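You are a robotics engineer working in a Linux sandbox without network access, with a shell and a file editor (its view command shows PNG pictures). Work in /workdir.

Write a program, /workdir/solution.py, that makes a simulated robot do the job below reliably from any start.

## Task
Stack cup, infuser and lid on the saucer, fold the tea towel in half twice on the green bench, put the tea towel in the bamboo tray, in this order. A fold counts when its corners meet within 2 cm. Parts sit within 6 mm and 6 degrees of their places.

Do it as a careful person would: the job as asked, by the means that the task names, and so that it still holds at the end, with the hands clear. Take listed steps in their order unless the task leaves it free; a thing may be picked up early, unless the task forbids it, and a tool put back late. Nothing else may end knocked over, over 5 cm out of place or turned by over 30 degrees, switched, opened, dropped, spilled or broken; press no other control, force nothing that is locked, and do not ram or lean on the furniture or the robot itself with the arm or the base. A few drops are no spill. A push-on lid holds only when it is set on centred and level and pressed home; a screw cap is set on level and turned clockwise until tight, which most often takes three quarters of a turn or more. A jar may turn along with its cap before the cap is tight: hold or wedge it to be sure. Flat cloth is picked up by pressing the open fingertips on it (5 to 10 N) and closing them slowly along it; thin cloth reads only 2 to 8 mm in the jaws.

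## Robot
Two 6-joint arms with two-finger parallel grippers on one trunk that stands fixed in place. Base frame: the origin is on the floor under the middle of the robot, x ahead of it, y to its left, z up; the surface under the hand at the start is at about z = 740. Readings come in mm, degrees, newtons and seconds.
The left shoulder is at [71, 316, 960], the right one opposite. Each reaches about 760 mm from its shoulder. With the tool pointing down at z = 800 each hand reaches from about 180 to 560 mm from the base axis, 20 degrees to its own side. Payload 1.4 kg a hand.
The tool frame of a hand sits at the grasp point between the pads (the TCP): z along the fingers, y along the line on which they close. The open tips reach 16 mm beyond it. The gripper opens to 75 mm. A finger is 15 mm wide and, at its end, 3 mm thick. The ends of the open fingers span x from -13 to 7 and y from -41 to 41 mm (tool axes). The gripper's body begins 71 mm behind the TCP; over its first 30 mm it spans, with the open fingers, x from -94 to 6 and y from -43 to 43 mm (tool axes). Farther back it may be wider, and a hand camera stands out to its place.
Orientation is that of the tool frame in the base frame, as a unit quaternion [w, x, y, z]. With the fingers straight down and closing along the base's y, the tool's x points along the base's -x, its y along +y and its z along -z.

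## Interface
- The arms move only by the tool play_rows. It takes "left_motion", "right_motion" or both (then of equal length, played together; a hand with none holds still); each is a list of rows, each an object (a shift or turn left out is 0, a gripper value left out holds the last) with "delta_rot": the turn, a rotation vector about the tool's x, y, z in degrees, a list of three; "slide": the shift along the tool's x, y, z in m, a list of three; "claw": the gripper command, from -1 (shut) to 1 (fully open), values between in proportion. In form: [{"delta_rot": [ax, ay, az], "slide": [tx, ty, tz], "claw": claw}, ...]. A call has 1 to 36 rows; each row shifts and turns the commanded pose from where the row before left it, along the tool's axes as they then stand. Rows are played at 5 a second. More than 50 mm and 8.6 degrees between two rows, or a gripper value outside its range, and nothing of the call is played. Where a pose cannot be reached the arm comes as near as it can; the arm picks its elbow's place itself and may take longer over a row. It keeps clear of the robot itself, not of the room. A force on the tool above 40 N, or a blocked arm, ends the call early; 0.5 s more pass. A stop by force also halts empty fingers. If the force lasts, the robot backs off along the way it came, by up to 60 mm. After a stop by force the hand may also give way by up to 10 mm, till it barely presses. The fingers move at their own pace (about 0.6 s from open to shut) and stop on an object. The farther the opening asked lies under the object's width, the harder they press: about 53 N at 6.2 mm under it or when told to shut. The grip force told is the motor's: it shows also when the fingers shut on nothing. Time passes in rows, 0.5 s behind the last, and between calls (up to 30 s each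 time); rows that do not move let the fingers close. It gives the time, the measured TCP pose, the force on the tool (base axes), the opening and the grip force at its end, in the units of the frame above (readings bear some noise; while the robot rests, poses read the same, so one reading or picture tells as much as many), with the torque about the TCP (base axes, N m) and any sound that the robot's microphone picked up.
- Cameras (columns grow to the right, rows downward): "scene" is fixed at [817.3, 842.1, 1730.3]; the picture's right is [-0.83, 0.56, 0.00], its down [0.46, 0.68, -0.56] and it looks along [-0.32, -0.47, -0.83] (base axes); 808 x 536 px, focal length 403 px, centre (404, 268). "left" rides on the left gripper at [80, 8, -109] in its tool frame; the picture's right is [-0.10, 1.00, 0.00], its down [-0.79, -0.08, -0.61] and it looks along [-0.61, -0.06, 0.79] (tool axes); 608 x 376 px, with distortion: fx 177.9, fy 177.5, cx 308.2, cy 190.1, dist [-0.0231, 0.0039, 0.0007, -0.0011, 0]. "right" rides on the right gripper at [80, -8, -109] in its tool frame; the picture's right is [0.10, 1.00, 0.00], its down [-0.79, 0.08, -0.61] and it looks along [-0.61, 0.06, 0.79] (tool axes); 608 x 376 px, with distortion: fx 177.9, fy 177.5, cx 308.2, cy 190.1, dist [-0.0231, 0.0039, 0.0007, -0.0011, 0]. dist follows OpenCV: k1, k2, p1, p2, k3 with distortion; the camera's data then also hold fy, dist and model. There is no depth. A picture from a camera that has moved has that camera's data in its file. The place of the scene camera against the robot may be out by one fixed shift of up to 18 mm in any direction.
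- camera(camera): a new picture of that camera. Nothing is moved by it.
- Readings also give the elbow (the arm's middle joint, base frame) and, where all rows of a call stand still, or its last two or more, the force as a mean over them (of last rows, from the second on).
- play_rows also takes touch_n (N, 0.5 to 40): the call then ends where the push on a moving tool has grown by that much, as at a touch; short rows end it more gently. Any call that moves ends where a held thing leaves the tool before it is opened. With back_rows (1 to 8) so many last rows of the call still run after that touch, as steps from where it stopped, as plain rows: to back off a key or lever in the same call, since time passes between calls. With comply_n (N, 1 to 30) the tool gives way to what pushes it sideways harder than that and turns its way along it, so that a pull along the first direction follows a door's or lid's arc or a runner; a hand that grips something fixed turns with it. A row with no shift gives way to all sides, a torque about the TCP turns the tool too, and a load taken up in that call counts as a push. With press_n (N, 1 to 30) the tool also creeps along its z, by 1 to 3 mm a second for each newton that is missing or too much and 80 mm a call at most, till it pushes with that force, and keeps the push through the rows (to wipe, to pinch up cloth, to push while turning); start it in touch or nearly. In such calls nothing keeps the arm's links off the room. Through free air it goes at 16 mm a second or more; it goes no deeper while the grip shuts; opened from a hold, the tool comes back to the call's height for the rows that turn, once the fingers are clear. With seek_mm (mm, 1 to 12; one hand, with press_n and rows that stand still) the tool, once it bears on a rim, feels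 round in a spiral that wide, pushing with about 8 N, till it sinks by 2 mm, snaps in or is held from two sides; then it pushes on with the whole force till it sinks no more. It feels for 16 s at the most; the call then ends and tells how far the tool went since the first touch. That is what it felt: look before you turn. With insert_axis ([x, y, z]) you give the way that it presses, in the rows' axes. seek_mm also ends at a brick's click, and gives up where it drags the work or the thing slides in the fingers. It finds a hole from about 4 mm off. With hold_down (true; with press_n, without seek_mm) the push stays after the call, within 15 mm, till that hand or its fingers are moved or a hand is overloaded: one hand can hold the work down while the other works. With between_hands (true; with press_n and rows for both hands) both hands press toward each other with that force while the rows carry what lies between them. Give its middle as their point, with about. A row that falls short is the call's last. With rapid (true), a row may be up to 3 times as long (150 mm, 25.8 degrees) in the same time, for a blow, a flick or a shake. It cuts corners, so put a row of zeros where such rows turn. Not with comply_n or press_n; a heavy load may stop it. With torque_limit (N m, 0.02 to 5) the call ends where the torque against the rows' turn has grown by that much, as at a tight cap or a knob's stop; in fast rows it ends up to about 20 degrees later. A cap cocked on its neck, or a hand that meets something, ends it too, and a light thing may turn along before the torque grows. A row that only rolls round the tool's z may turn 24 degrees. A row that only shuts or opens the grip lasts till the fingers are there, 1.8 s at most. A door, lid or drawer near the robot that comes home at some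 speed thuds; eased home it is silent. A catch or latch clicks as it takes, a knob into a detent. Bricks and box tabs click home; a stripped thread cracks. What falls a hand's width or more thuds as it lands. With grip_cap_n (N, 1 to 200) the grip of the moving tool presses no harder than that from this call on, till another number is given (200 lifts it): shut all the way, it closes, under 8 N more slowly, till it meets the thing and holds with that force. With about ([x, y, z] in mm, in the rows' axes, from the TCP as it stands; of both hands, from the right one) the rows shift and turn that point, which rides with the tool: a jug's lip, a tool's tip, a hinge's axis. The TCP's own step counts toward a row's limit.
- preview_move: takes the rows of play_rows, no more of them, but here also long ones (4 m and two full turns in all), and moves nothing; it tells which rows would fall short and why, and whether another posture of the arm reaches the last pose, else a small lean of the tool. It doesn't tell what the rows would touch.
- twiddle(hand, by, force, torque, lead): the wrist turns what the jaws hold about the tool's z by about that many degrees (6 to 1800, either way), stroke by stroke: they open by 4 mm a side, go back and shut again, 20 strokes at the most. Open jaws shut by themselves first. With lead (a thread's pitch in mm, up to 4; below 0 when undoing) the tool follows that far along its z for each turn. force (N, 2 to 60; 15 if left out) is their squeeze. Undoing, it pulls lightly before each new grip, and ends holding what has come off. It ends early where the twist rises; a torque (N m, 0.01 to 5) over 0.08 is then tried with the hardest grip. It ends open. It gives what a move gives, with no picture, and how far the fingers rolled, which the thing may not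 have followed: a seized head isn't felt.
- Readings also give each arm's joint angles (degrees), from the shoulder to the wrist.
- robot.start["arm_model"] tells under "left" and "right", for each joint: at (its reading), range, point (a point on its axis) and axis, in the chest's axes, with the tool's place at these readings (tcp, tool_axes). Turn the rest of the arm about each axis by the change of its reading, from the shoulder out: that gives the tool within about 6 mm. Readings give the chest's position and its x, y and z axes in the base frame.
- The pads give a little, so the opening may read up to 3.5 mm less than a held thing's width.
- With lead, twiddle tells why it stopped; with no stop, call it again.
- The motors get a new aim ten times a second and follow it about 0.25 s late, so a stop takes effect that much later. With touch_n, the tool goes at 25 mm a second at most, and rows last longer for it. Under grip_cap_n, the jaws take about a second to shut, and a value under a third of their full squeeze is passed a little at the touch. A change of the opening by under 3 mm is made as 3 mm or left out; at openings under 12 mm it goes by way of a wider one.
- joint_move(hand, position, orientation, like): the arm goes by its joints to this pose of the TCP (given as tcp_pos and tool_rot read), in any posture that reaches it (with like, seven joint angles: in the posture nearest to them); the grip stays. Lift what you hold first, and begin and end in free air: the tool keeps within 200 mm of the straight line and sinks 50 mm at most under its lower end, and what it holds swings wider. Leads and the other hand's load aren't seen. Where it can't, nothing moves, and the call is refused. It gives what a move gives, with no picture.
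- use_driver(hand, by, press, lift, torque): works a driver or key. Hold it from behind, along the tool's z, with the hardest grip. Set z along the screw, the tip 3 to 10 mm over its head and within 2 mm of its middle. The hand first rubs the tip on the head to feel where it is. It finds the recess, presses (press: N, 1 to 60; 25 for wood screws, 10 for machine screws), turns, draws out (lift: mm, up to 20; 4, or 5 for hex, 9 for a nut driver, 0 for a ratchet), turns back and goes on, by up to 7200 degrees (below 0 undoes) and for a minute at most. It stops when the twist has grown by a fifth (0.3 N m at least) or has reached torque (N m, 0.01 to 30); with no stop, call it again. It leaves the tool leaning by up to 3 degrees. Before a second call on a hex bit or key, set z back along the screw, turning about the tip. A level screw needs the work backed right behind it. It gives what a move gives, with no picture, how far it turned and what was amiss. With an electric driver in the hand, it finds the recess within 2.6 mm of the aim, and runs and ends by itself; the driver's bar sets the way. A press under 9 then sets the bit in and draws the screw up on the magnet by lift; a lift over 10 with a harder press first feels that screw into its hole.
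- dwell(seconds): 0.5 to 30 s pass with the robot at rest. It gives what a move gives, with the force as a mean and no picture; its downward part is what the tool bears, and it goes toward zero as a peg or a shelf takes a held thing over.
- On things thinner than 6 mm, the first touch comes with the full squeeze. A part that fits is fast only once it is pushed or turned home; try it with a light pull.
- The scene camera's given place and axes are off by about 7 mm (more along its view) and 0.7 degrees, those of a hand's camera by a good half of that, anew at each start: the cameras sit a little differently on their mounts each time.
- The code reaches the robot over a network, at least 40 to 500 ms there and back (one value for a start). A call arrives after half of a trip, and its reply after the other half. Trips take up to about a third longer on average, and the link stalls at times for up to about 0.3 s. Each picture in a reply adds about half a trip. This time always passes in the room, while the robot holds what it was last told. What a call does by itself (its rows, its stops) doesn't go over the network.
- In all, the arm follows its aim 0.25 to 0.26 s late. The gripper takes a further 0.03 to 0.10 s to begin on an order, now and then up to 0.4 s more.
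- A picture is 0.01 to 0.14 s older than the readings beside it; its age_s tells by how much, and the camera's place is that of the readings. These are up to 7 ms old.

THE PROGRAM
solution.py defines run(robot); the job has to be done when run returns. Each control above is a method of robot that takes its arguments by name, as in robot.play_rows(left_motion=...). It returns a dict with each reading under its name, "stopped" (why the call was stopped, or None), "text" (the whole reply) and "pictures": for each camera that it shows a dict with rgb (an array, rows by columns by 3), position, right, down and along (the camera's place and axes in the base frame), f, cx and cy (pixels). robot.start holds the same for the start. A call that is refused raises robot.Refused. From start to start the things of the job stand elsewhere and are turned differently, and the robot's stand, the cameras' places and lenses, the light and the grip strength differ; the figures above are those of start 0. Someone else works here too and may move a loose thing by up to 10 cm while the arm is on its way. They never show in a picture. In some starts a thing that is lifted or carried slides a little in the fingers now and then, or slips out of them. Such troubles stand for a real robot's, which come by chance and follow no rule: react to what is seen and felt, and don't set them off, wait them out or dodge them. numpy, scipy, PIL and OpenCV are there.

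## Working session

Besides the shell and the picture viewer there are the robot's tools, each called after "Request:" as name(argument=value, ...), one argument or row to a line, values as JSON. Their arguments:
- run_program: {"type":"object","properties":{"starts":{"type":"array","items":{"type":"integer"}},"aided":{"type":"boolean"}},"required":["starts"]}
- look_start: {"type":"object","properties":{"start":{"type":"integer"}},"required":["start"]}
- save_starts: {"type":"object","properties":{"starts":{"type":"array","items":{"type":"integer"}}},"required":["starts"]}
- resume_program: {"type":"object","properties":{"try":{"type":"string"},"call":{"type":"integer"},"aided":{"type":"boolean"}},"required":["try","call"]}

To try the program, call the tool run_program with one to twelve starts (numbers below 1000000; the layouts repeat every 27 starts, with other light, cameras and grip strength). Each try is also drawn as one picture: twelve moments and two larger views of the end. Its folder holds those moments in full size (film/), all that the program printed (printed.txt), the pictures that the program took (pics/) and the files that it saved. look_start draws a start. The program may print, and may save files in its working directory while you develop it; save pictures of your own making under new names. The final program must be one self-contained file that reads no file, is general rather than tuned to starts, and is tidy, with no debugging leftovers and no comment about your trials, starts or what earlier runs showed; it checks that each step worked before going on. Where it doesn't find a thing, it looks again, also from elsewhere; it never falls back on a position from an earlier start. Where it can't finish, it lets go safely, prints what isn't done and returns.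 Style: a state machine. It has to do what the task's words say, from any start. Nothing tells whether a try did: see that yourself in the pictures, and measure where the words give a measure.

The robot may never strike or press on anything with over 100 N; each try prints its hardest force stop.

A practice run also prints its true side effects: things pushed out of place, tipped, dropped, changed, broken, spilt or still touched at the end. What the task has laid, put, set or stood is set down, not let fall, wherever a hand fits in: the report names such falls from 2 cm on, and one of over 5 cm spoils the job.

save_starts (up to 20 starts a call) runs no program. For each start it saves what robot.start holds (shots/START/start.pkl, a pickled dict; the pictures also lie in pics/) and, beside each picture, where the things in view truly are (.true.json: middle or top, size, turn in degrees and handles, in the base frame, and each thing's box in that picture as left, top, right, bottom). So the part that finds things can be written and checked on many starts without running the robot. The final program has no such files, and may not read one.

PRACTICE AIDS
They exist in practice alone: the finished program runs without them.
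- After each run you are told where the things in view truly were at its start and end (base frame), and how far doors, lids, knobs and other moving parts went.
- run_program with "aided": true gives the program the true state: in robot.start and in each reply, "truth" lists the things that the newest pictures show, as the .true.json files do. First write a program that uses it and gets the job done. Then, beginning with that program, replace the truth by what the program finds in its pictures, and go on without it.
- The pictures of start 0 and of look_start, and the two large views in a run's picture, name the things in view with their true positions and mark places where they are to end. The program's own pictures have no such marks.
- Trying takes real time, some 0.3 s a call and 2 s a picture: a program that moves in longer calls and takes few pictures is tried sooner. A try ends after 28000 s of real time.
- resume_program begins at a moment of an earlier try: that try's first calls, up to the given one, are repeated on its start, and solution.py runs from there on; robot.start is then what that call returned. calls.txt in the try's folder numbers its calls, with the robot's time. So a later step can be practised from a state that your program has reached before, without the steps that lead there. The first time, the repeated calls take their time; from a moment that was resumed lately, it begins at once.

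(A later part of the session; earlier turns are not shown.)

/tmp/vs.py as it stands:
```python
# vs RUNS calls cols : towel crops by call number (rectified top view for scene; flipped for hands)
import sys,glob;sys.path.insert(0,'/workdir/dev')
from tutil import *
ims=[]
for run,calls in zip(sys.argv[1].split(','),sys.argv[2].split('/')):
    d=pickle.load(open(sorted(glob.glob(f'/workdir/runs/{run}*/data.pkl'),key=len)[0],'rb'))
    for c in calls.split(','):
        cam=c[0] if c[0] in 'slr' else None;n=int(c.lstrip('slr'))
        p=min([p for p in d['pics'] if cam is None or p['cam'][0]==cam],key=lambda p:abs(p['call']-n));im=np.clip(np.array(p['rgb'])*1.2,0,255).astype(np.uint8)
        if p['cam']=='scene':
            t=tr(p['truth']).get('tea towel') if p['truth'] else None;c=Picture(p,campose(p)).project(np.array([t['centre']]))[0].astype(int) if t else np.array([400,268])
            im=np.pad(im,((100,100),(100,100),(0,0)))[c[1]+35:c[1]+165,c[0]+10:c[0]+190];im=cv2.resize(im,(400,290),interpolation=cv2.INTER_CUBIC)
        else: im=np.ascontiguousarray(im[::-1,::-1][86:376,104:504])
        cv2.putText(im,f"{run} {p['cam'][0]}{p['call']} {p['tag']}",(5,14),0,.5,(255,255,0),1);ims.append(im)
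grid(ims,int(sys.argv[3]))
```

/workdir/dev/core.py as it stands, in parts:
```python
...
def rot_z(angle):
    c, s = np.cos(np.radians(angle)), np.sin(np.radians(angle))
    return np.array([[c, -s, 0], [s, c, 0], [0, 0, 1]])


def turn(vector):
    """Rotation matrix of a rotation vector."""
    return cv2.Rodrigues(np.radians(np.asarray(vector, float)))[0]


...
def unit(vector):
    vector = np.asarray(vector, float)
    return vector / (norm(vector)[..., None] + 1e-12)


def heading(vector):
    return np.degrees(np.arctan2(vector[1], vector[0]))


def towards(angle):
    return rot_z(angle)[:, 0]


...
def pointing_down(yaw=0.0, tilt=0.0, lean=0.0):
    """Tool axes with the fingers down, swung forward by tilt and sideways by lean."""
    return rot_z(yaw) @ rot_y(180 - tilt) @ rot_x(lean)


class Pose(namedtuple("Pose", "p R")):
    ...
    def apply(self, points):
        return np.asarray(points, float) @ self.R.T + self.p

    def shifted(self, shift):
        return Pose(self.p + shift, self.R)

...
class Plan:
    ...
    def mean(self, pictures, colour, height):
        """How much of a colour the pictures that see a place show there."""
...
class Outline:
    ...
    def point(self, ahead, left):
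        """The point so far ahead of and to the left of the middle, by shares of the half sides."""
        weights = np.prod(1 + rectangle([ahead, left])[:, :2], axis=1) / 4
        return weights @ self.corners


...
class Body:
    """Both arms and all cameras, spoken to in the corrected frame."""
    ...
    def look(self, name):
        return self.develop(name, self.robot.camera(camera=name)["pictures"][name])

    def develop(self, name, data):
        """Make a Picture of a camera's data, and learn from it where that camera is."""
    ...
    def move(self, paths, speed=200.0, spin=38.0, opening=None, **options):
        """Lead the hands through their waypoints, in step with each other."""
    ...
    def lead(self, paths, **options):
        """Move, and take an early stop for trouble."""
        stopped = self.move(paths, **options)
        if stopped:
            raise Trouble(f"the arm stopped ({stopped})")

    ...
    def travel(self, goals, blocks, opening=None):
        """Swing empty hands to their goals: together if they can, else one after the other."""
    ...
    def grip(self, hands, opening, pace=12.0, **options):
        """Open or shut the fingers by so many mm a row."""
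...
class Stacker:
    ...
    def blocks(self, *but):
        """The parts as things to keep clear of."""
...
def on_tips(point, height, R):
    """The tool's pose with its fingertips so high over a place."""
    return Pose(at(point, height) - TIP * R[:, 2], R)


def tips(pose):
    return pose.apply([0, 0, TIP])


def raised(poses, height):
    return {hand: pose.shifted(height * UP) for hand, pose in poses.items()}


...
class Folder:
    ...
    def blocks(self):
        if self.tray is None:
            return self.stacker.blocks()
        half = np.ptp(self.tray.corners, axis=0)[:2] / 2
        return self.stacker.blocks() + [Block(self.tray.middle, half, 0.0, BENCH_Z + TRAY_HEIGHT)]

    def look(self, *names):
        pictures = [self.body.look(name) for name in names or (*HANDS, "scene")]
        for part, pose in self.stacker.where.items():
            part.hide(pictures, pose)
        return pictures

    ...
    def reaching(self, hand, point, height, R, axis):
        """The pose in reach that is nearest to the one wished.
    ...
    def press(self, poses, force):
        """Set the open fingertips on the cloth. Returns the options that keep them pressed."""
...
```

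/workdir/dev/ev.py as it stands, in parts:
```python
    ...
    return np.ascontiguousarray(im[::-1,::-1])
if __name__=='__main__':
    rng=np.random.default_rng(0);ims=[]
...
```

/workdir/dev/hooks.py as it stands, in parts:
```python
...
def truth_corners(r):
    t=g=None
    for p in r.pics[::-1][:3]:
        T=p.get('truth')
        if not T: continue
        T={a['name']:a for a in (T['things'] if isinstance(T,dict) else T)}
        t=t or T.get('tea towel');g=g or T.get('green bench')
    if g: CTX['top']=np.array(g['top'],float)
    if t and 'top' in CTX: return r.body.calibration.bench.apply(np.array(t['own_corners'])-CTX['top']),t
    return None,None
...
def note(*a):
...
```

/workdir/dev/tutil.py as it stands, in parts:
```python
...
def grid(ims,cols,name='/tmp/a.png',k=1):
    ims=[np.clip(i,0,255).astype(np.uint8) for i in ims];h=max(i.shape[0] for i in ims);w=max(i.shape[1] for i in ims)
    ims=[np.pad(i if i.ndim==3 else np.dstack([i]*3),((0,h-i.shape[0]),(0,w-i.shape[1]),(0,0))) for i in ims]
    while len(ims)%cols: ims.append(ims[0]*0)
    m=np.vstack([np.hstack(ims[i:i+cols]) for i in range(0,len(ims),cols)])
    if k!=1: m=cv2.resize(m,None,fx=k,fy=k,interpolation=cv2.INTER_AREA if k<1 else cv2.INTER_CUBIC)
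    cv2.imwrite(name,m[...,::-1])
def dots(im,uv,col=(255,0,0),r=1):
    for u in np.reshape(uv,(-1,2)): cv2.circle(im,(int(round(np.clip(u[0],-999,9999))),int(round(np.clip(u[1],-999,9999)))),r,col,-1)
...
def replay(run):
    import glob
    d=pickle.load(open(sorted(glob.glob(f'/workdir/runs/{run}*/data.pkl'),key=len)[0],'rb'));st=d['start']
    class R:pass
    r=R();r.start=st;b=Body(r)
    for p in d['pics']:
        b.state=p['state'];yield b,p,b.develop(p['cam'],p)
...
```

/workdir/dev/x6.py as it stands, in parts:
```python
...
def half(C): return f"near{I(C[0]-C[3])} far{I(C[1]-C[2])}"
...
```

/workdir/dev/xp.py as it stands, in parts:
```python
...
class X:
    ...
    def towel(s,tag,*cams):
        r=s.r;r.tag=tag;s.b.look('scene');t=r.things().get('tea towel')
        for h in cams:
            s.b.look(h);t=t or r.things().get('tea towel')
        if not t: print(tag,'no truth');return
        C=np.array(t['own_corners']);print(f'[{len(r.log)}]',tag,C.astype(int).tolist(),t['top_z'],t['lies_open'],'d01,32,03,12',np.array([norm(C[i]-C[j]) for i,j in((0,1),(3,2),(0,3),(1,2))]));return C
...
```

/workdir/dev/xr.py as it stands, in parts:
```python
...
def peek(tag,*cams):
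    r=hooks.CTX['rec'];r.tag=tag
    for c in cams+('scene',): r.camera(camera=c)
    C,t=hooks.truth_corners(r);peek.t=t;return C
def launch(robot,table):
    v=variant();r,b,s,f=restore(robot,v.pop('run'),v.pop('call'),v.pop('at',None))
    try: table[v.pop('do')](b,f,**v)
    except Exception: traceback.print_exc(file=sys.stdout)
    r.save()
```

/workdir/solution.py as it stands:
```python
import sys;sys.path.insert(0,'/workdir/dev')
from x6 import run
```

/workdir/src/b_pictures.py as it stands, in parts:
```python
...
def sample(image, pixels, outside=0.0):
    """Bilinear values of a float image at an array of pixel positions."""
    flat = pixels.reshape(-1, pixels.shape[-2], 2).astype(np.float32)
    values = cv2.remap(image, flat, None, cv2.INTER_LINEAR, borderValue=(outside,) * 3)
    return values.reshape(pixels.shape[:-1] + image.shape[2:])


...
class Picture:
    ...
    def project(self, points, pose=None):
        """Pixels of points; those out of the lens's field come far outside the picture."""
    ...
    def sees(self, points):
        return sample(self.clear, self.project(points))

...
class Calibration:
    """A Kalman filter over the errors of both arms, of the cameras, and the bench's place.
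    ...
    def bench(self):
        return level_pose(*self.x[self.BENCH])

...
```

```bash
cd /workdir
cat > dev/x7.py <<'E'
from x6 import *
def run(robot): launch(robot,globals())
def seq(b,f,steps):
    for name,k in steps: globals()[name](b,f,**k)
def e4(b,f,edge=4,ins=13,F=8,tilt=28,rtilt=22,cams=('left',),pace=10,dx=17.6):
    f.folds=1;C0=peek('before');o=f.towel=f.towel.fit(f.look(),'cloth',1.0,10.0);Y=np.cross(UP,o.ahead);a=unit(C0[1]-C0[0])
    B=at(C0[[0,1]].mean(0),0)
    def pose(corner,yaw,tilt):
        R=pointing_down(yaw,tilt);return Pose(corner+dx*a-R@FINGERTIP[0],R)
    P={'left':pose(B-edge*Y,heading(a)-90,tilt),'right':pose(o.point(0,-1)+(ins-7)*Y,o.yaw+90,rtilt)}
    b.travel(raised(P,50),f.blocks(),48);pr=f.press(P,F);print('corner in',round((B-b.pose('left').apply(FINGERTIP[0]))@Y,1))
    b.grip(HANDS,0,pace,**pr);C=peek('pinched',*cams)
    print(len(b.robot.log),half(C0),'w',W(b),'moved bottom',I((C-C0)[[0,1],:2]),'top',I((C-C0)[[3,2],:2]))
    f.grasps={h:on_tips(tips(b.pose(h)),0,P[h].R) for h in HANDS};note('pinched')
def l3(b,f,pts=((164,187),(134,157),(114,144),(144,129),(124,114),(89,95),(45,61),(28,36),(22,24),(14,24),(6,24),(-2,24)),way=-1,end=340,trail=10,apart=1.5,cams=(),rel=26,speed=100,show=300):
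    G=f.grasps;mid=sum(map(tips,G.values()))/2;w=towards(0 if way>0 else 180);E=np.array([end,mid[1],0]);S=[]
    for s,z,turned,tr in [(None,60,0,0),(None,140,.5,0)]+[(s,z,1,np.clip((120-z)/80,0,1)) for s,z in pts]:
        spin=rot_z(-turned*f.towel.yaw);axis=spin@rot_z(f.towel.yaw)@np.cross(UP,w);place=mid if s is None else E-s*w;P={}
        for h,p in G.items():
            off=spin@(tips(p)-mid);P[h]=f.reaching(h,place+off+apart*unit(off),z,turn(tr*trail*axis)@spin@p.R,axis)
        S.append(P)
    print([[round(np.degrees(np.arcsin(-P[h].R[:,2]@w))) for P in S] for h in HANDS]);done=0
    for k,(s,z) in enumerate(pts):
        if z<=show or k==0:
            b.lead({h:[P[h] for P in S[done:k+3]] for h in HANDS},speed=speed);done=k+3;C=peek('step',*cams);L=tips(b.pose('left'));print(len(b.robot.log),s,z,'s',I((E-C)@w),'y',I(C[:,1]-L[1]),'z',I(C[:,2]-740))
    b.grip(HANDS,rel);b.move({h:[b.pose(h).shifted(6*w+45*UP)] for h in HANDS},speed=150);print('off',len(b.robot.log),mis(f,peek('off',*HANDS)),peek.t['top_z']);f.folds=2;note('off')
E
sed -i 's/x6/x7/' solution.py
cat > dev/queue.txt <<'E'
dict(run='096_start17',call=83,do='seq',steps=[('e4',{}),('l3',dict(cams=('left',)))])
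E
```

```text
(no output)
```

Request:
resume_program(
  try="096_start17",
  call=83,
  aided=true,
)

```text
start 17: the program ran to its end; ended at 125 s after 56 calls; force stops 0; side effects: none; picture: runs/101_start17/film.png
truly, at the start (base frame, mm): saucer middle [460.0, 343.0, 748.0], turned -80.0 degrees; infuser cup middle [242.0, 377.0, 776.0], turned 62.0 degrees; steel infuser middle [599.0, 383.0, 769.0], turned 141.0 degrees; cup lid middle [731.0, 358.0, 755.0], turned 56.0 degrees; tea towel middle [378.0, -3.0, 741.0], its own corners [[230.0, -234.0, 741.0], [540.0, -228.0, 741.0], [529.0, 230.0, 741.0], [215.0, 221.0, 743.0]], 99% lying open; green bench top [545.0, 0.0, 740.0], turned -90.0 degrees; linen tray top [395.0, -370.0, 745.0], turned -90.0 degrees; bamboo tray middle [395.0, -370.0, 755.0], turned -90.0 degrees
truly, at the end (base frame, mm): saucer middle [460.0, 343.0, 748.0], turned -80.0 degrees; infuser cup middle [242.0, 377.0, 776.0], turned 62.0 degrees; steel infuser middle [599.0, 383.0, 769.0], turned 141.0 degrees; cup lid middle [731.0, 358.0, 755.0], turned 56.0 degrees; tea towel middle [389.0, -10.0, 746.0], its own corners [[476.0, 97.0, 741.0], [454.0, 103.0, 746.0], [456.0, 96.0, 746.0], [463.0, 90.0, 741.0]], 26% lying open; green bench top [545.0, 0.0, 740.0], turned -90.0 degrees; linen tray top [395.0, -370.0, 745.0], turned -90.0 degrees; bamboo tray middle [395.0, -370.0, 755.0], turned -90.0 degrees
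VARIANT dict(run='096_start17',call=83,do='seq',steps=[('e4',{}),('l3',dict(cams=('left',)))])
corner in 3.3
98 near[-3,8,-2] far[-3,13,-1] w [3.3, 2.4] moved bottom [[19,2],[-17,-2]] top [[15,-1],[-14,-2]]
[[1, 1, 1, 1, 1, 1, 1, 3, 7, 9, 9, 9, 9, 9], [0, 0, 0, 0, 0, 0, 1, 3, 7, 9, 9, 9, 9, 9]]
101 164 187 s [164,175,174,162] y [4,10,-6,-3] z [16,49,52,23]
104 134 157 s [141,137,137,126] y [7,12,-5,0] z [1,22,25,1]
107 114 144 s [141,131,126,126] y [5,11,-4,-2] z [1,14,16,1]
110 144 129 s [141,146,150,126] y [5,4,-1,-2] z [1,2,3,1]
113 124 114 s [141,139,151,126] y [5,7,0,-2] z [1,2,1,1]
116 89 95 s [141,120,152,127] y [4,8,-1,-3] z [1,6,1,1]
119 45 61 s [140,119,151,126] y [4,7,-2,-3] z [1,5,1,1]
122 28 36 s [139,118,150,125] y [5,9,-1,-2] z [1,5,1,1]
125 22 24 s [138,117,147,125] y [5,9,0,-2] z [1,6,1,1]
128 14 24 s [138,115,135,125] y [4,9,1,-3] z [1,6,3,1]
131 6 24 s [138,115,124,125] y [4,9,2,-3] z [1,6,5,1]
134 -2 24 s [138,116,118,125] y [4,10,3,-3] z [1,6,6,1]
off 136 outer[-7,6,5] inner[-22,6,5] x[13,-9,-7,0] y[7,13,6,0] gap 23 773.0
```

```bash
cd /workdir; python3 /tmp/vs.py 101 l99,l102,l105,l108,l111,l114,l117,l123,l135 3
```

```text
(no output)
```

View /tmp/a.png

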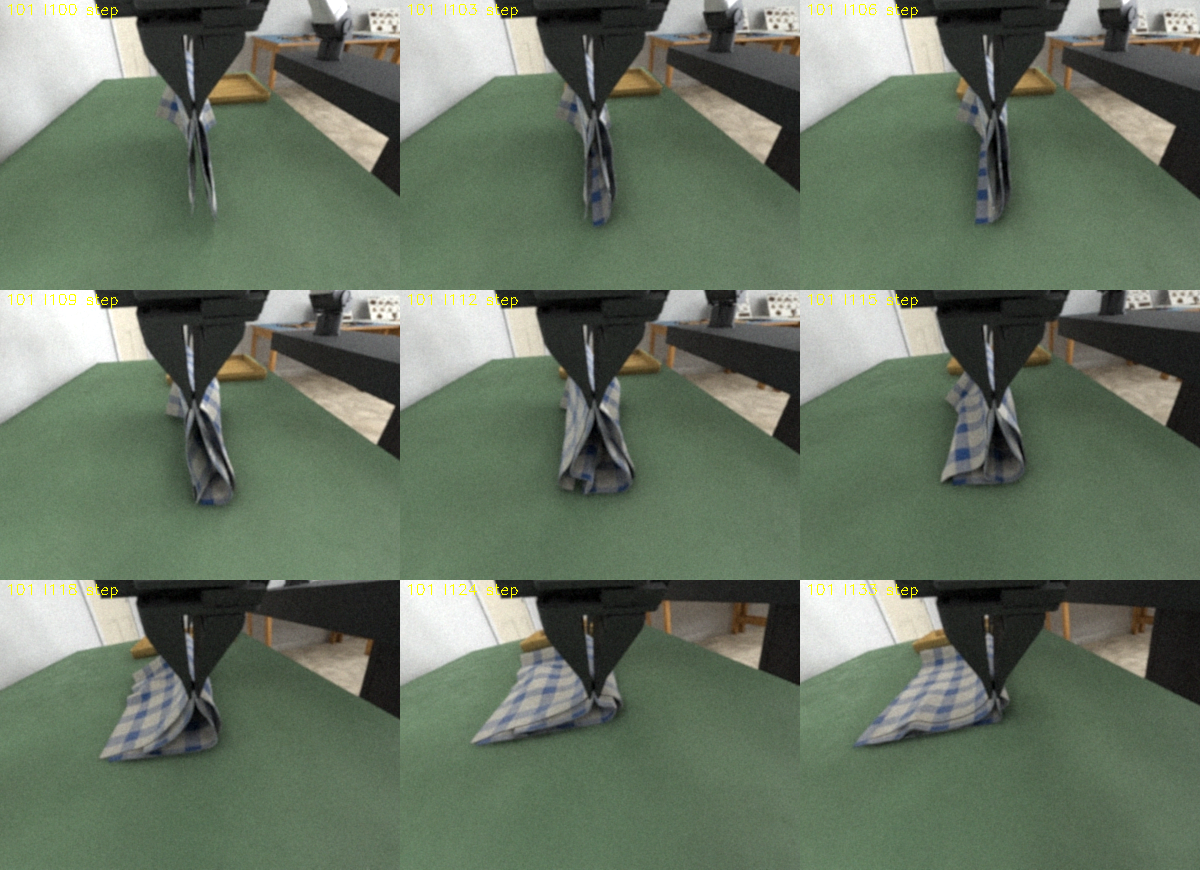

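```bash
cd /workdir
cat > dev/queue.txt <<'E'
dict(run='096_start17',call=106,do='l2',way=-1,trail=40,end=310,pts=((260,167,0),(245,140,0),(195,134,0),(130,110,.2),(75,72,.6),(35,35,1),(15,20,1),(0,8,1)),show=300)
dict(run='096_start17',call=106,do='l2',way=-1,trail=25,end=310,pts=((230,167,0),(228,132,0),(205,125,0),(150,108,.2),(85,70,.6),(35,35,1),(15,20,1),(0,8,1)),show=300)
E
```

```text
(no output)
```

Request:
resume_program(
  try="096_start17",
  call=106,
  aided=true,
)

```text
start 17: the program ran to its end; ended at 124 s after 21 calls; force stops 0; side effects: none; picture: runs/102_start17/film.png
truly, at the start (base frame, mm): saucer middle [460.0, 343.0, 748.0], turned -80.0 degrees; infuser cup middle [242.0, 377.0, 776.0], turned 62.0 degrees; steel infuser middle [599.0, 383.0, 769.0], turned 141.0 degrees; cup lid middle [731.0, 358.0, 755.0], turned 56.0 degrees; tea towel middle [378.0, -3.0, 741.0], its own corners [[230.0, -234.0, 741.0], [540.0, -228.0, 741.0], [529.0, 230.0, 741.0], [215.0, 221.0, 743.0]], 99% lying open; green bench top [545.0, 0.0, 740.0], turned -90.0 degrees; linen tray top [395.0, -370.0, 745.0], turned -90.0 degrees; bamboo tray middle [395.0, -370.0, 755.0], turned -90.0 degrees
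truly, at the end (base frame, mm): saucer middle [460.0, 343.0, 748.0], turned -80.0 degrees; infuser cup middle [242.0, 377.0, 776.0], turned 62.0 degrees; steel infuser middle [599.0, 383.0, 769.0], turned 141.0 degrees; cup lid middle [731.0, 358.0, 755.0], turned 56.0 degrees; tea towel middle [377.0, -12.0, 745.0], its own corners [[454.0, 105.0, 741.0], [457.0, 99.0, 744.0], [454.0, 89.0, 745.0], [443.0, 89.0, 741.0]], 26% lying open; green bench top [545.0, 0.0, 740.0], turned -90.0 degrees; linen tray top [395.0, -370.0, 745.0], turned -90.0 degrees; bamboo tray middle [395.0, -370.0, 755.0], turned -90.0 degrees
VARIANT dict(run='096_start17',call=106,do='l2',way=-1,trail=40,end=310,pts=((260,167,0),(245,140,0),(195,134,0),(130,110,.2),(75,72,.6),(35,35,1),(15,20,1),(0,8,1)),show=300)
[[1, 1, 9, 5, 1, 8, 22, 35, 35, 35], [0, 0, 9, 5, 0, 7, 22, 37, 37, 37]]
108 260 167 162 x [-11,4,4,-9] y [12,5,-6,-2] z [15,13,16,18]
110 245 140 142 x [6,13,18,-7] y [13,7,-2,0] z [1,1,1,2]
112 195 134 129 x [42,48,50,31] y [15,8,-3,-1] z [1,1,2,1]
114 130 110 111 x [67,73,76,55] y [19,12,2,3] z [1,2,3,1]
116 75 72 71 x [109,115,118,98] y [19,12,2,3] z [1,2,3,1]
118 35 35 36 x [132,138,137,121] y [19,12,3,3] z [1,3,5,1]
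120 15 20 19 x [140,145,142,128] y [16,10,1,0] z [1,3,5,1]
122 0 8 12 x [143,147,144,133] y [16,10,0,1] z [1,4,6,1]
off 124 outer[11,0,4] inner[3,-6,3] x[11,14,11,0] y[16,10,0,0] gap 19 771.0
```

Request:
resume_program(
  try="096_start17",
  call=106,
  aided=true,
)

```text
start 17: the program ran to its end; ended at 128 s after 21 calls; force stops 0; side effects: none; picture: runs/103_start17/film.png
truly, at the start (base frame, mm): saucer middle [460.0, 343.0, 748.0], turned -80.0 degrees; infuser cup middle [242.0, 377.0, 776.0], turned 62.0 degrees; steel infuser middle [599.0, 383.0, 769.0], turned 141.0 degrees; cup lid middle [731.0, 358.0, 755.0], turned 56.0 degrees; tea towel middle [378.0, -3.0, 741.0], its own corners [[230.0, -234.0, 741.0], [540.0, -228.0, 741.0], [529.0, 230.0, 741.0], [215.0, 221.0, 743.0]], 99% lying open; green bench top [545.0, 0.0, 740.0], turned -90.0 degrees; linen tray top [395.0, -370.0, 745.0], turned -90.0 degrees; bamboo tray middle [395.0, -370.0, 755.0], turned -90.0 degrees
truly, at the end (base frame, mm): saucer middle [460.0, 343.0, 748.0], turned -80.0 degrees; infuser cup middle [242.0, 377.0, 776.0], turned 62.0 degrees; steel infuser middle [599.0, 383.0, 769.0], turned 141.0 degrees; cup lid middle [731.0, 358.0, 755.0], turned 56.0 degrees; tea towel middle [377.0, -13.0, 745.0], its own corners [[452.0, 105.0, 741.0], [458.0, 98.0, 742.0], [456.0, 87.0, 744.0], [440.0, 90.0, 741.0]], 26% lying open; green bench top [545.0, 0.0, 740.0], turned -90.0 degrees; linen tray top [395.0, -370.0, 745.0], turned -90.0 degrees; bamboo tray middle [395.0, -370.0, 755.0], turned -90.0 degrees
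VARIANT dict(run='096_start17',call=106,do='l2',way=-1,trail=25,end=310,pts=((230,167,0),(228,132,0),(205,125,0),(150,108,.2),(85,70,.6),(35,35,1),(15,20,1),(0,8,1)),show=300)
[[1, 1, 5, 1, 1, 5, 14, 22, 22, 22], [0, 0, 5, 0, 0, 5, 14, 23, 23, 23]]
108 230 167 162 x [-12,6,7,-12] y [13,6,-4,-2] z [15,13,17,20]
110 228 132 131 x [-5,-1,9,-9] y [12,5,-3,-2] z [2,1,1,1]
112 205 125 123 x [19,23,34,14] y [14,6,-3,0] z [2,1,1,2]
114 150 108 107 x [67,72,71,52] y [17,9,-1,1] z [1,2,4,1]
116 85 70 70 x [109,114,114,94] y [18,10,1,2] z [1,2,4,1]
118 35 35 37 x [132,137,136,119] y [19,11,3,4] z [1,2,4,1]
120 15 20 20 x [138,143,142,125] y [18,10,2,3] z [1,2,4,1]
122 0 8 12 x [140,145,144,127] y [18,10,0,3] z [1,2,4,1]
off 124 outer[16,-3,3] inner[6,-7,1] x[12,18,16,0] y[15,8,-3,0] gap 20 770.0
```

```bash
cd /workdir
cat > dev/queue.txt <<'E'
dict(run='096_start17',call=106,do='l2',way=-1,trail=55,end=370,cams=('left',),pts=((205,167,0),(203,132,0),(185,112,0),(150,85,.2),(100,50,.6),(60,25,1),(35,16,1),(15,14,1),(0,14,1)),show=300)
E
```

```text
(no output)
```

Request:
resume_program(
  try="096_start17",
  call=106,
  aided=true,
)

```text
start 17: the program ran to its end; ended at 123 s after 22 calls; force stops 0; side effects: tea towel is still touched; picture: runs/104_start17/film.png
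truly, at the start (base frame, mm): saucer middle [460.0, 343.0, 748.0], turned -80.0 degrees; infuser cup middle [242.0, 377.0, 776.0], turned 62.0 degrees; steel infuser middle [599.0, 383.0, 769.0], turned 141.0 degrees; cup lid middle [731.0, 358.0, 755.0], turned 56.0 degrees; tea towel middle [378.0, -3.0, 741.0], its own corners [[230.0, -234.0, 741.0], [540.0, -228.0, 741.0], [529.0, 230.0, 741.0], [215.0, 221.0, 743.0]], 99% lying open; green bench top [545.0, 0.0, 740.0], turned -90.0 degrees; linen tray top [395.0, -370.0, 745.0], turned -90.0 degrees; bamboo tray middle [395.0, -370.0, 755.0], turned -90.0 degrees
truly, at the end (base frame, mm): saucer middle [460.0, 343.0, 748.0], turned -80.0 degrees; infuser cup middle [242.0, 377.0, 776.0], turned 62.0 degrees; steel infuser middle [599.0, 383.0, 769.0], turned 141.0 degrees; cup lid middle [731.0, 358.0, 755.0], turned 56.0 degrees; tea towel middle [451.0, -12.0, 747.0], its own corners [[531.0, 102.0, 741.0], [533.0, 98.0, 742.0], [529.0, 89.0, 745.0], [519.0, 87.0, 741.0]], 26% lying open; green bench top [545.0, 0.0, 740.0], turned -90.0 degrees; linen tray top [395.0, -370.0, 745.0], turned -90.0 degrees; bamboo tray middle [395.0, -370.0, 755.0], turned -90.0 degrees
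VARIANT dict(run='096_start17',call=106,do='l2',way=-1,trail=55,end=370,cams=('left',),pts=((205,167,0),(203,132,0),(185,112,0),(150,85,.2),(100,50,.6),(60,25,1),(35,16,1),(15,14,1),(0,14,1)),show=300)
[[1, 1, 9, 9, 5, 10, 29, 47, 47, 47, 43], [0, 0, 14, 9, 5, 10, 30, 49, 49, 49, 49]]
109 205 167 162 x [-11,8,11,-10] y [11,5,-5,-1] z [15,13,16,18]
112 203 132 129 x [0,4,14,-2] y [10,1,-7,-4] z [2,1,1,1]
115 185 112 116 x [13,17,27,11] y [15,5,-3,0] z [2,1,1,1]
118 150 85 82 x [53,56,67,51] y [15,5,-3,-1] z [2,1,1,1]
121 100 50 49 x [97,101,120,95] y [16,10,4,0] z [1,1,10,1]
124 60 25 26 x [140,144,140,127] y [14,10,1,-1] z [1,2,4,1]
127 35 16 16 x [143,146,142,131] y [15,11,3,0] z [1,2,5,1]
Traceback (most recent call last):
  File "/workdir/dev/xr.py", line 25, in launch
    try: table[v.pop('do')](b,f,**v)
         ~~~~~~~~~~~~~~~~~~^^^^^^^^^
  File "/workdir/dev/x6.py", line 70, in l2
    b.lead({h:[P[h] for P in S[done:k+3]] for h in HANDS},speed=speed if z>30 or k and pts[k-1][1]>30 else 70);done=k+3;C=peek('step',*cams);L=tips(b.pose('left'));print(len(b.robot.log),s,z,I(L[2]-740),'x',I((L-C)@w),'y',I(C[:,1]-L[1]),'z',I(C[:,2]-740))
    ~~~~~~^^^^^^^^^^^^^^^^^^^^^^^^^^^^^^^^^^^^^^^^^^^^^^^^^^^^^^^^^^^^^^^^^^^^^^^^^^^^^^^^^^^^^^^^^^^^^^^^^^^^
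  File "/workdir/dev/core.py", line 994, in lead
    raise Trouble(f"the arm stopped ({stopped})")
core.Trouble: the arm stopped (out of reach)
```

```bash
cd /workdir; python3 - <<'E'
import sys;sys.path.insert(0,'dev')
from tutil import *
d=pickle.load(open('runs/104_start17/data.pkl','rb'))
ims=[cv2.resize(np.clip(p['rgb'][::-1,::-1][170:340,190:420]*1.5,0,255).astype(np.uint8),None,fx=2,fy=2,interpolation=cv2.INTER_CUBIC) for p in d['pics'] if p['cam']=='left'][:9]
grid(ims,3)
E
```

```text
(no output)
```

View /tmp/a.png

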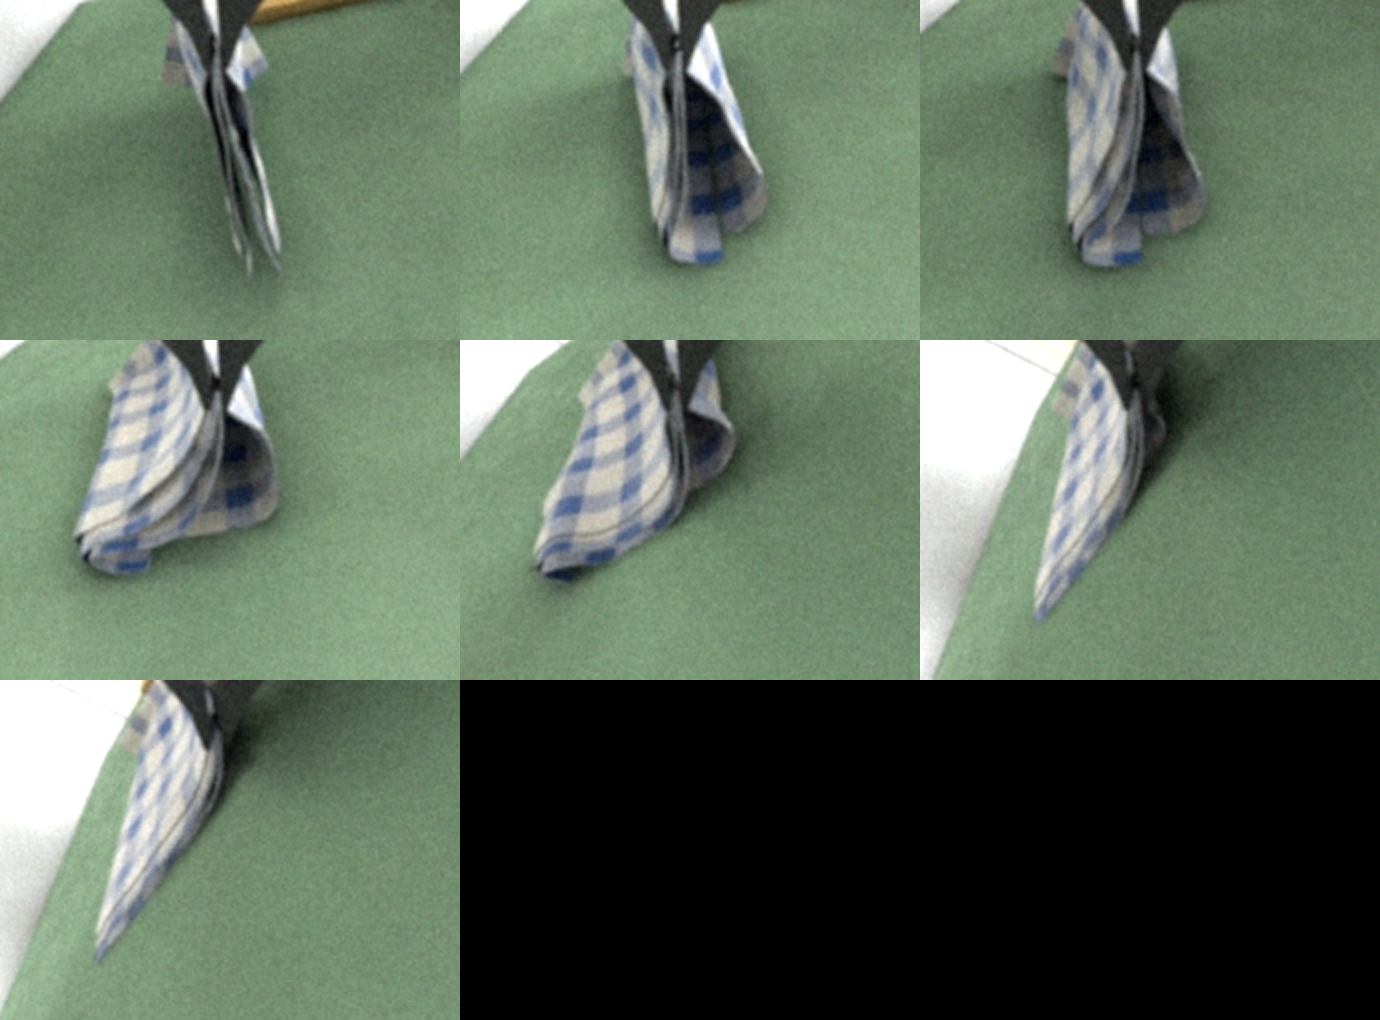

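```bash
cd /workdir
sed -n 1,150p src/b_pictures.py
```

```text
# ---------------------------------------------------------------------------- pictures

BEAM = np.array([[x, y, z] for x in (-100, 165) for y in (-440, 440) for z in (810, 872)], float)
FINGER_OUTER = np.array([[5.5, 21.7, -41.1], [5.5, 8.3, -9.1], [5.5, 3.0, 16.0], [5.5, 0.8, 16.0]])
FINGER_INNER = np.array([[-12.5, 0.0, 8.9], [-36.5, 0.0, -31.1]])
FINGER_HULL = np.array([[6, 0, 16], [6, 4, 16], [-9, 0, 16], [6, 0, -64], [6, 30, -60],
                        [-58, 0, -64], [-58, 30, -64]], float)
HAND_IN_PICTURE = np.array([[225, 376], [190, 325], [180, 275], [240, 254], [380, 254],
                            [440, 275], [430, 325], [395, 376]], np.int32)
FAINT = 0.7
ANY_EDGE = 0.3
CIRCLE = np.array([towards(angle) for angle in range(0, 360, 5)])


def lattice(limits, step):
    """The points of a regular grid that reaches so far to all sides of the origin."""
    axes = [np.arange(-(limit // step), limit // step + 1) * step for limit in limits]
    return np.stack(np.meshgrid(*axes), -1).reshape(-1, len(axes))


def ramp(values, low, high):
    return np.clip((values - low) / (high - low), 0, 1)


def sample(image, pixels, outside=0.0):
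    """Bilinear values of a float image at an array of pixel positions."""
    flat = pixels.reshape(-1, pixels.shape[-2], 2).astype(np.float32)
    values = cv2.remap(image, flat, None, cv2.INTER_LINEAR, borderValue=(outside,) * 3)
    return values.reshape(pixels.shape[:-1] + image.shape[2:])


def greenest(chroma):
    """The greenest of the colours that fill a good part of a picture."""
    counts, cool, dull = np.histogram2d(*chroma.T, bins=80, range=[(-0.6, 1.0)] * 2)
    counts = cv2.boxFilter(counts, -1, (5, 5), normalize=False)
    peaks = (counts == cv2.dilate(counts, np.ones((7, 7)))) & (counts > 0.04 * len(chroma))
    rows, columns = np.nonzero(peaks | (counts == counts.max()))
    best = np.argmax(cool[rows] + dull[columns])
    return np.array([cool[rows[best]], dull[columns[best]]]) + 0.01


class Picture:
    """A picture with its lens, its camera's pose and maps of the colours that matter."""

    def __init__(self, data, pose, bench_chroma=None):
        self.pose = pose
        self.focal = np.array([data["f"], data.get("fy", data["f"])])
        self.centre = np.array([data["cx"], data["cy"]]) - 0.5
        self.dist = np.array(data.get("dist", np.zeros(5)), float)
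        self.rgb = np.asarray(data["rgb"], np.float32)
        self.clear = np.ones(self.rgb.shape[:2], np.float32)
        self.smooth = cv2.GaussianBlur(self.rgb, (0, 0), 0.7)
        self.grain = 1.0 + np.median(norm(self.smooth[2::3, ::3] - self.smooth[:-2:3, ::3]))
        level = np.log(self.smooth + 4)
        chroma = level[..., 1:2] - level[..., ::2]
        some, light = chroma[::3, ::3].reshape(-1, 2), level[::3, ::3].mean(-1).ravel()
        self.bench_chroma = greenest(some) if bench_chroma is None else bench_chroma
        self.bench_light = np.median(light)
        for radius in (0.09, 0.06):
            near = norm(some - self.bench_chroma) < radius
            if near.sum() > 300:
                self.bench_chroma = np.median(some[near], axis=0)
                self.bench_light = np.median(light[near])
        cool, dull = np.moveaxis(chroma - self.bench_chroma.astype(np.float32), -1, 0)
        self.dark = np.float32(self.bench_light) - level.mean(-1)
        self.green = ramp(np.hypot(cool, dull), 0.17, 0.09)
        self.foreign = 1 - self.green
        self.teal = ramp(cool, -0.06, 0.06) * ramp(dull, -0.07, -0.14) * ramp(dull, -0.40, -0.32)
        self.grey = ramp(np.hypot(cool + 0.2, dull + 0.2), 0.19, 0.11)
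        self.warm = ramp(cool, -0.06, -0.14)
        self.blue = ramp(dull, -0.29, -0.37)
        self.wood = ramp(cool, -0.15, -0.25) * ramp(dull, 0.0, 0.1)
        self.cloth = self.foreign * (1 - self.wood) * np.maximum(self.blue, ramp(dull, -0.02, -0.08))

    def project(self, points, pose=None):
        """Pixels of points; those out of the lens's field come far outside the picture."""
        pose = self.pose if pose is None else pose
        local = (np.asarray(points, float) - pose.p) @ pose.R
        depth = np.maximum(local[..., 2], 1e-3)
        x, y = local[..., 0] / depth, local[..., 1] / depth
        r2 = np.minimum(x * x + y * y, 9.0)
        k1, k2, p1, p2, k3 = self.dist
        gain = 1 + r2 * (k1 + r2 * (k2 + r2 * k3))
        x, y = np.clip(x, -9, 9), np.clip(y, -9, 9)
        bent = np.stack([x * gain + 2 * p1 * x * y + p2 * (r2 + 2 * x * x),
                         y * gain + 2 * p2 * x * y + p1 * (r2 + 2 * y * y)], -1)
        return bent * self.focal + self.centre

    def rays(self, pixels):
        """Unit directions of pixels, in the camera's axes."""
        bent = (np.asarray(pixels, float) - self.centre) / self.focal
        flat = cv2.undistortPoints(bent[:, None], np.eye(3), self.dist)[:, 0]
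        return unit(np.c_[flat, np.ones(len(flat))])

    def bench_border(self):
        """Rays of the pixels at which the outline of all that is green ends in plain view."""
        green = (cv2.GaussianBlur(self.green * self.clear, (0, 0), 1.0) > 0.5).astype(np.uint8)
        count, labels, stats, _ = cv2.connectedComponentsWithStats(green)
        large = stats[:, cv2.CC_STAT_AREA] > 0.04 * green.sum()
        large[0] = False
        contours = cv2.findContours(large[labels].astype(np.uint8), cv2.RETR_EXTERNAL,
                                    cv2.CHAIN_APPROX_NONE)[0]
        if not contours:
            return np.zeros((0, 3))
        pixels = np.vstack(contours)[::3, 0]
        rays = self.rays(pixels)
        flat = (rays[:, :2] / rays[:, 2:] * self.focal).astype(np.float32)
        hull = cv2.convexHull(flat)
        outermost = np.array([cv2.pointPolygonTest(hull, p, True) < 3 for p in flat.tolist()])
        inner = cv2.erode(self.clear, np.ones((7, 7)), borderValue=0)
        return rays[outermost & (inner[pixels[:, 1], pixels[:, 0]] > 0)]

    def sees(self, points):
        return sample(self.clear, self.project(points))

    def hide(self, points, margin=0, pose=None):
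        """Leave out what lies behind the convex hull of these points."""
        hull = cv2.convexHull(np.round(self.project(points, pose)).astype(np.int32))
        cv2.fillConvexPoly(self.clear, hull, 0.0)
        if margin:
            cv2.polylines(self.clear, [hull], True, 0.0, 2 * margin)

    def hide_balls(self, some):
        for *centre, radius in some:
            ray = centre - self.pose.p
            if ray @ self.pose.R[:, 2] > max(0.3 * norm(ray), radius):
                across = unit(np.cross(ray, self.pose.R[:, 1]))
                plane = np.array([across, np.cross(unit(ray), across)])
                self.hide(centre + (radius + 6) * CIRCLE[::6, :2] @ plane)

    def hide_beam(self):
        steps = np.linspace(0, 1, 12)[:, None, None]
        points = (BEAM[:, None, None] * steps + BEAM * (1 - steps)).reshape(-1, 3)
        local = self.pose.inverse().apply(points)
        ahead = points[local[:, 2] > 0.35 * norm(local)]
        if len(ahead) > 2:
            self.hide(ahead, 5)

    def hide_hand(self, mount, opening):
        cv2.fillPoly(self.clear, [HAND_IN_PICTURE], 0.0)
        for side in (1, -1):
            self.hide((FINGER_HULL + [0, opening / 2, 0]) * [1, side, 1], 2, mount)

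    def across(self, points, onward, pose=None):
        """The pixels of points on a line, and its normals there: to the right of its way."""
        pixels = self.project(points, pose)
        return pixels, unit(self.project(onward, pose) - pixels)[:, ::-1] * [-1, 1]
```

```bash
cd /workdir; sed -n 150,215p src/b_pictures.py; cat > /tmp/pm.py <<'E'
import sys,glob;sys.path.insert(0,'/workdir/dev')
from tutil import *
def pics(run):
    d=pickle.load(open(sorted(glob.glob(f'/workdir/runs/{run}*/data.pkl'),key=len)[0],'rb'));b=Body.__new__(Body);b.calibration=Calibration([0,0]);g=None
    for p in d['pics']:
        b.state=p['state'];b.calibration.x=p['x'].copy();b.calibration.P=p['P'].copy();b.chroma=dict(p['chroma']);P=b.develop(p['cam'],p)
        T=tr(p['truth']) if p['truth'] else {};g=T.get('green bench',g);t=T.get('tea towel')
        yield b,p,P,(b.calibration.bench.apply(np.array(t['own_corners'])-g['top']) if t and g else None)
if __name__=='__main__':
  ims=[]
  for run,calls in (('070_start17',(30,31,39,40,41,42)),('095',(68,71,74,77))):
    for b,p,P,C in pics(run):
        if run[1]=='7' and p['call']<50: print(p['call'],p['cam'],p['tag'],end='; ')
        if p['call'] in calls and C is not None and p['cam']!='scene':
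            x=np.arange(270,640,1.);y=np.arange(-150,260,1.);G=np.stack([*np.meshgrid(x,y),np.full((len(y),len(x)),743.)],-1)
            im=(sample(P.rgb,P.project(G))*1.5*(.4+.6*P.sees(G))[...,None]).clip(0,255).astype(np.uint8);dots(im,C[:,:2]-[270,-150],r=2);cv2.putText(im,f"{run} {p['cam'][0]}{p['call']}",(5,14),0,.5,(255,255,0),1);ims.append(im)
  grid(ims,4)
E
python3 /tmp/pm.py
```

```text
    def edginess(self, pixels, normal, inside):
        """How much pixels lie on an edge across these normals, with one kind of pixel behind it."""
        change = sample(self.smooth, pixels + normal) - sample(self.smooth, pixels - normal)
        step = sample(inside, pixels - 1.5 * normal) - sample(inside, pixels + 1.5 * normal)
        return np.sqrt(norm(change)) * (ANY_EDGE + np.clip(step, 0, 1)) * sample(self.clear, pixels)

    def edges(self, points, onward, reach, inside, pose=None, outermost=False, strict=True):
        """Look across a predicted line for edges with one kind of pixel on their left; unless
        strict, others will do too. onward holds points a little farther along the line.

        Returns which points found their edge, the edges' pixels and the line's normals."""
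        pixels, normal = self.across(points, onward, pose)
        along = normal[:, ::-1] * [1, -1]
        offsets = np.arange(-2 * reach - 10, 2 * reach + 11) / 2
        lines = pixels[:, None] + offsets[None, :, None] * normal[:, None]

        def band(image):
            return sum(sample(image, lines + k * along[:, None]) for k in (-1, 0, 1)) / 3

        slope = norm(gaussian_filter1d(band(self.rgb), 1.4, axis=1, order=1))
        share = uniform_filter1d(band(inside), 3, axis=1)
        step = np.clip(np.roll(share, 4, axis=1) - np.roll(share, -4, axis=1), 0, 1)
        valid = (slope >= np.roll(slope, 1, axis=1)) & (slope > np.roll(slope, -1, axis=1))
        valid &= (abs(offsets) <= reach) & (slope > 1)
        valid &= uniform_filter1d(band(self.clear), 13 if strict else 7, axis=1) > 0.99
        valid &= (step > 0.4) | (not strict) & (slope > FAINT * self.grain)
        score = valid * np.sqrt(slope) * (ANY_EDGE + step)
        score *= np.exp(offsets / 6 if outermost else -0.5 * (offsets / reach) ** 2)
        rows = np.flatnonzero(valid.any(1))
        best = score[rows].argmax(1)
        a, b, c = (slope[rows, best + k] for k in (-1, 0, 1))
        found = offsets[best] + 0.25 * (a - c) / (a - 2 * b + c - 1e-9)
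        return rows, pixels[rows] + found[:, None] * normal[rows], normal[rows]


def outline(corners, spacing, margin=0.0):
    """Points along a polygon, and for each a point a little farther along."""
    points, onward = [], []
    for a, b in zip(corners, np.roll(corners, -1, axis=0)):
        steps = np.arange(margin + spacing / 2, norm(b - a) - margin, spacing)[:, None]
        points.append(a + steps * unit(b - a))
        onward.append(a + (steps + 1) * unit(b - a))
    return np.vstack(points), np.vstack(onward)


def rectangle(half, height=0.0):
    return np.array([[sx * half[0], sy * half[1], height]
                     for sx, sy in ((-1, -1), (1, -1), (1, 1), (-1, 1))], float)


def level_pose(x, y, yaw):
    return Pose(np.array([x, y, BENCH_Z]), rot_z(yaw))


class Plan:
    """A regular grid over the bench, on which pictures are laid as if seen from above."""

    def __init__(self, middle, half, cell):
        self.cell = cell
        self.xs = middle[0] + np.arange(-half[0], half[0] + cell, cell)
        self.ys = middle[1] + np.arange(-half[1], half[1] + cell, cell)
        self.xy = np.stack(np.meshgrid(self.xs, self.ys, indexing="ij"), -1)

    def pixels(self, picture, height):
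        level = np.full(self.xy.shape[:2] + (1,), BENCH_Z + height)
3 left ; 4 right ; 5 scene ; 8 left ; 9 right ; 10 scene ; 23 left slid; 24 right slid; 25 scene slid; 30 left easing; 31 right easing; 32 scene easing; 40 left pressed; 41 right pressed; 42 scene pressed; 
```

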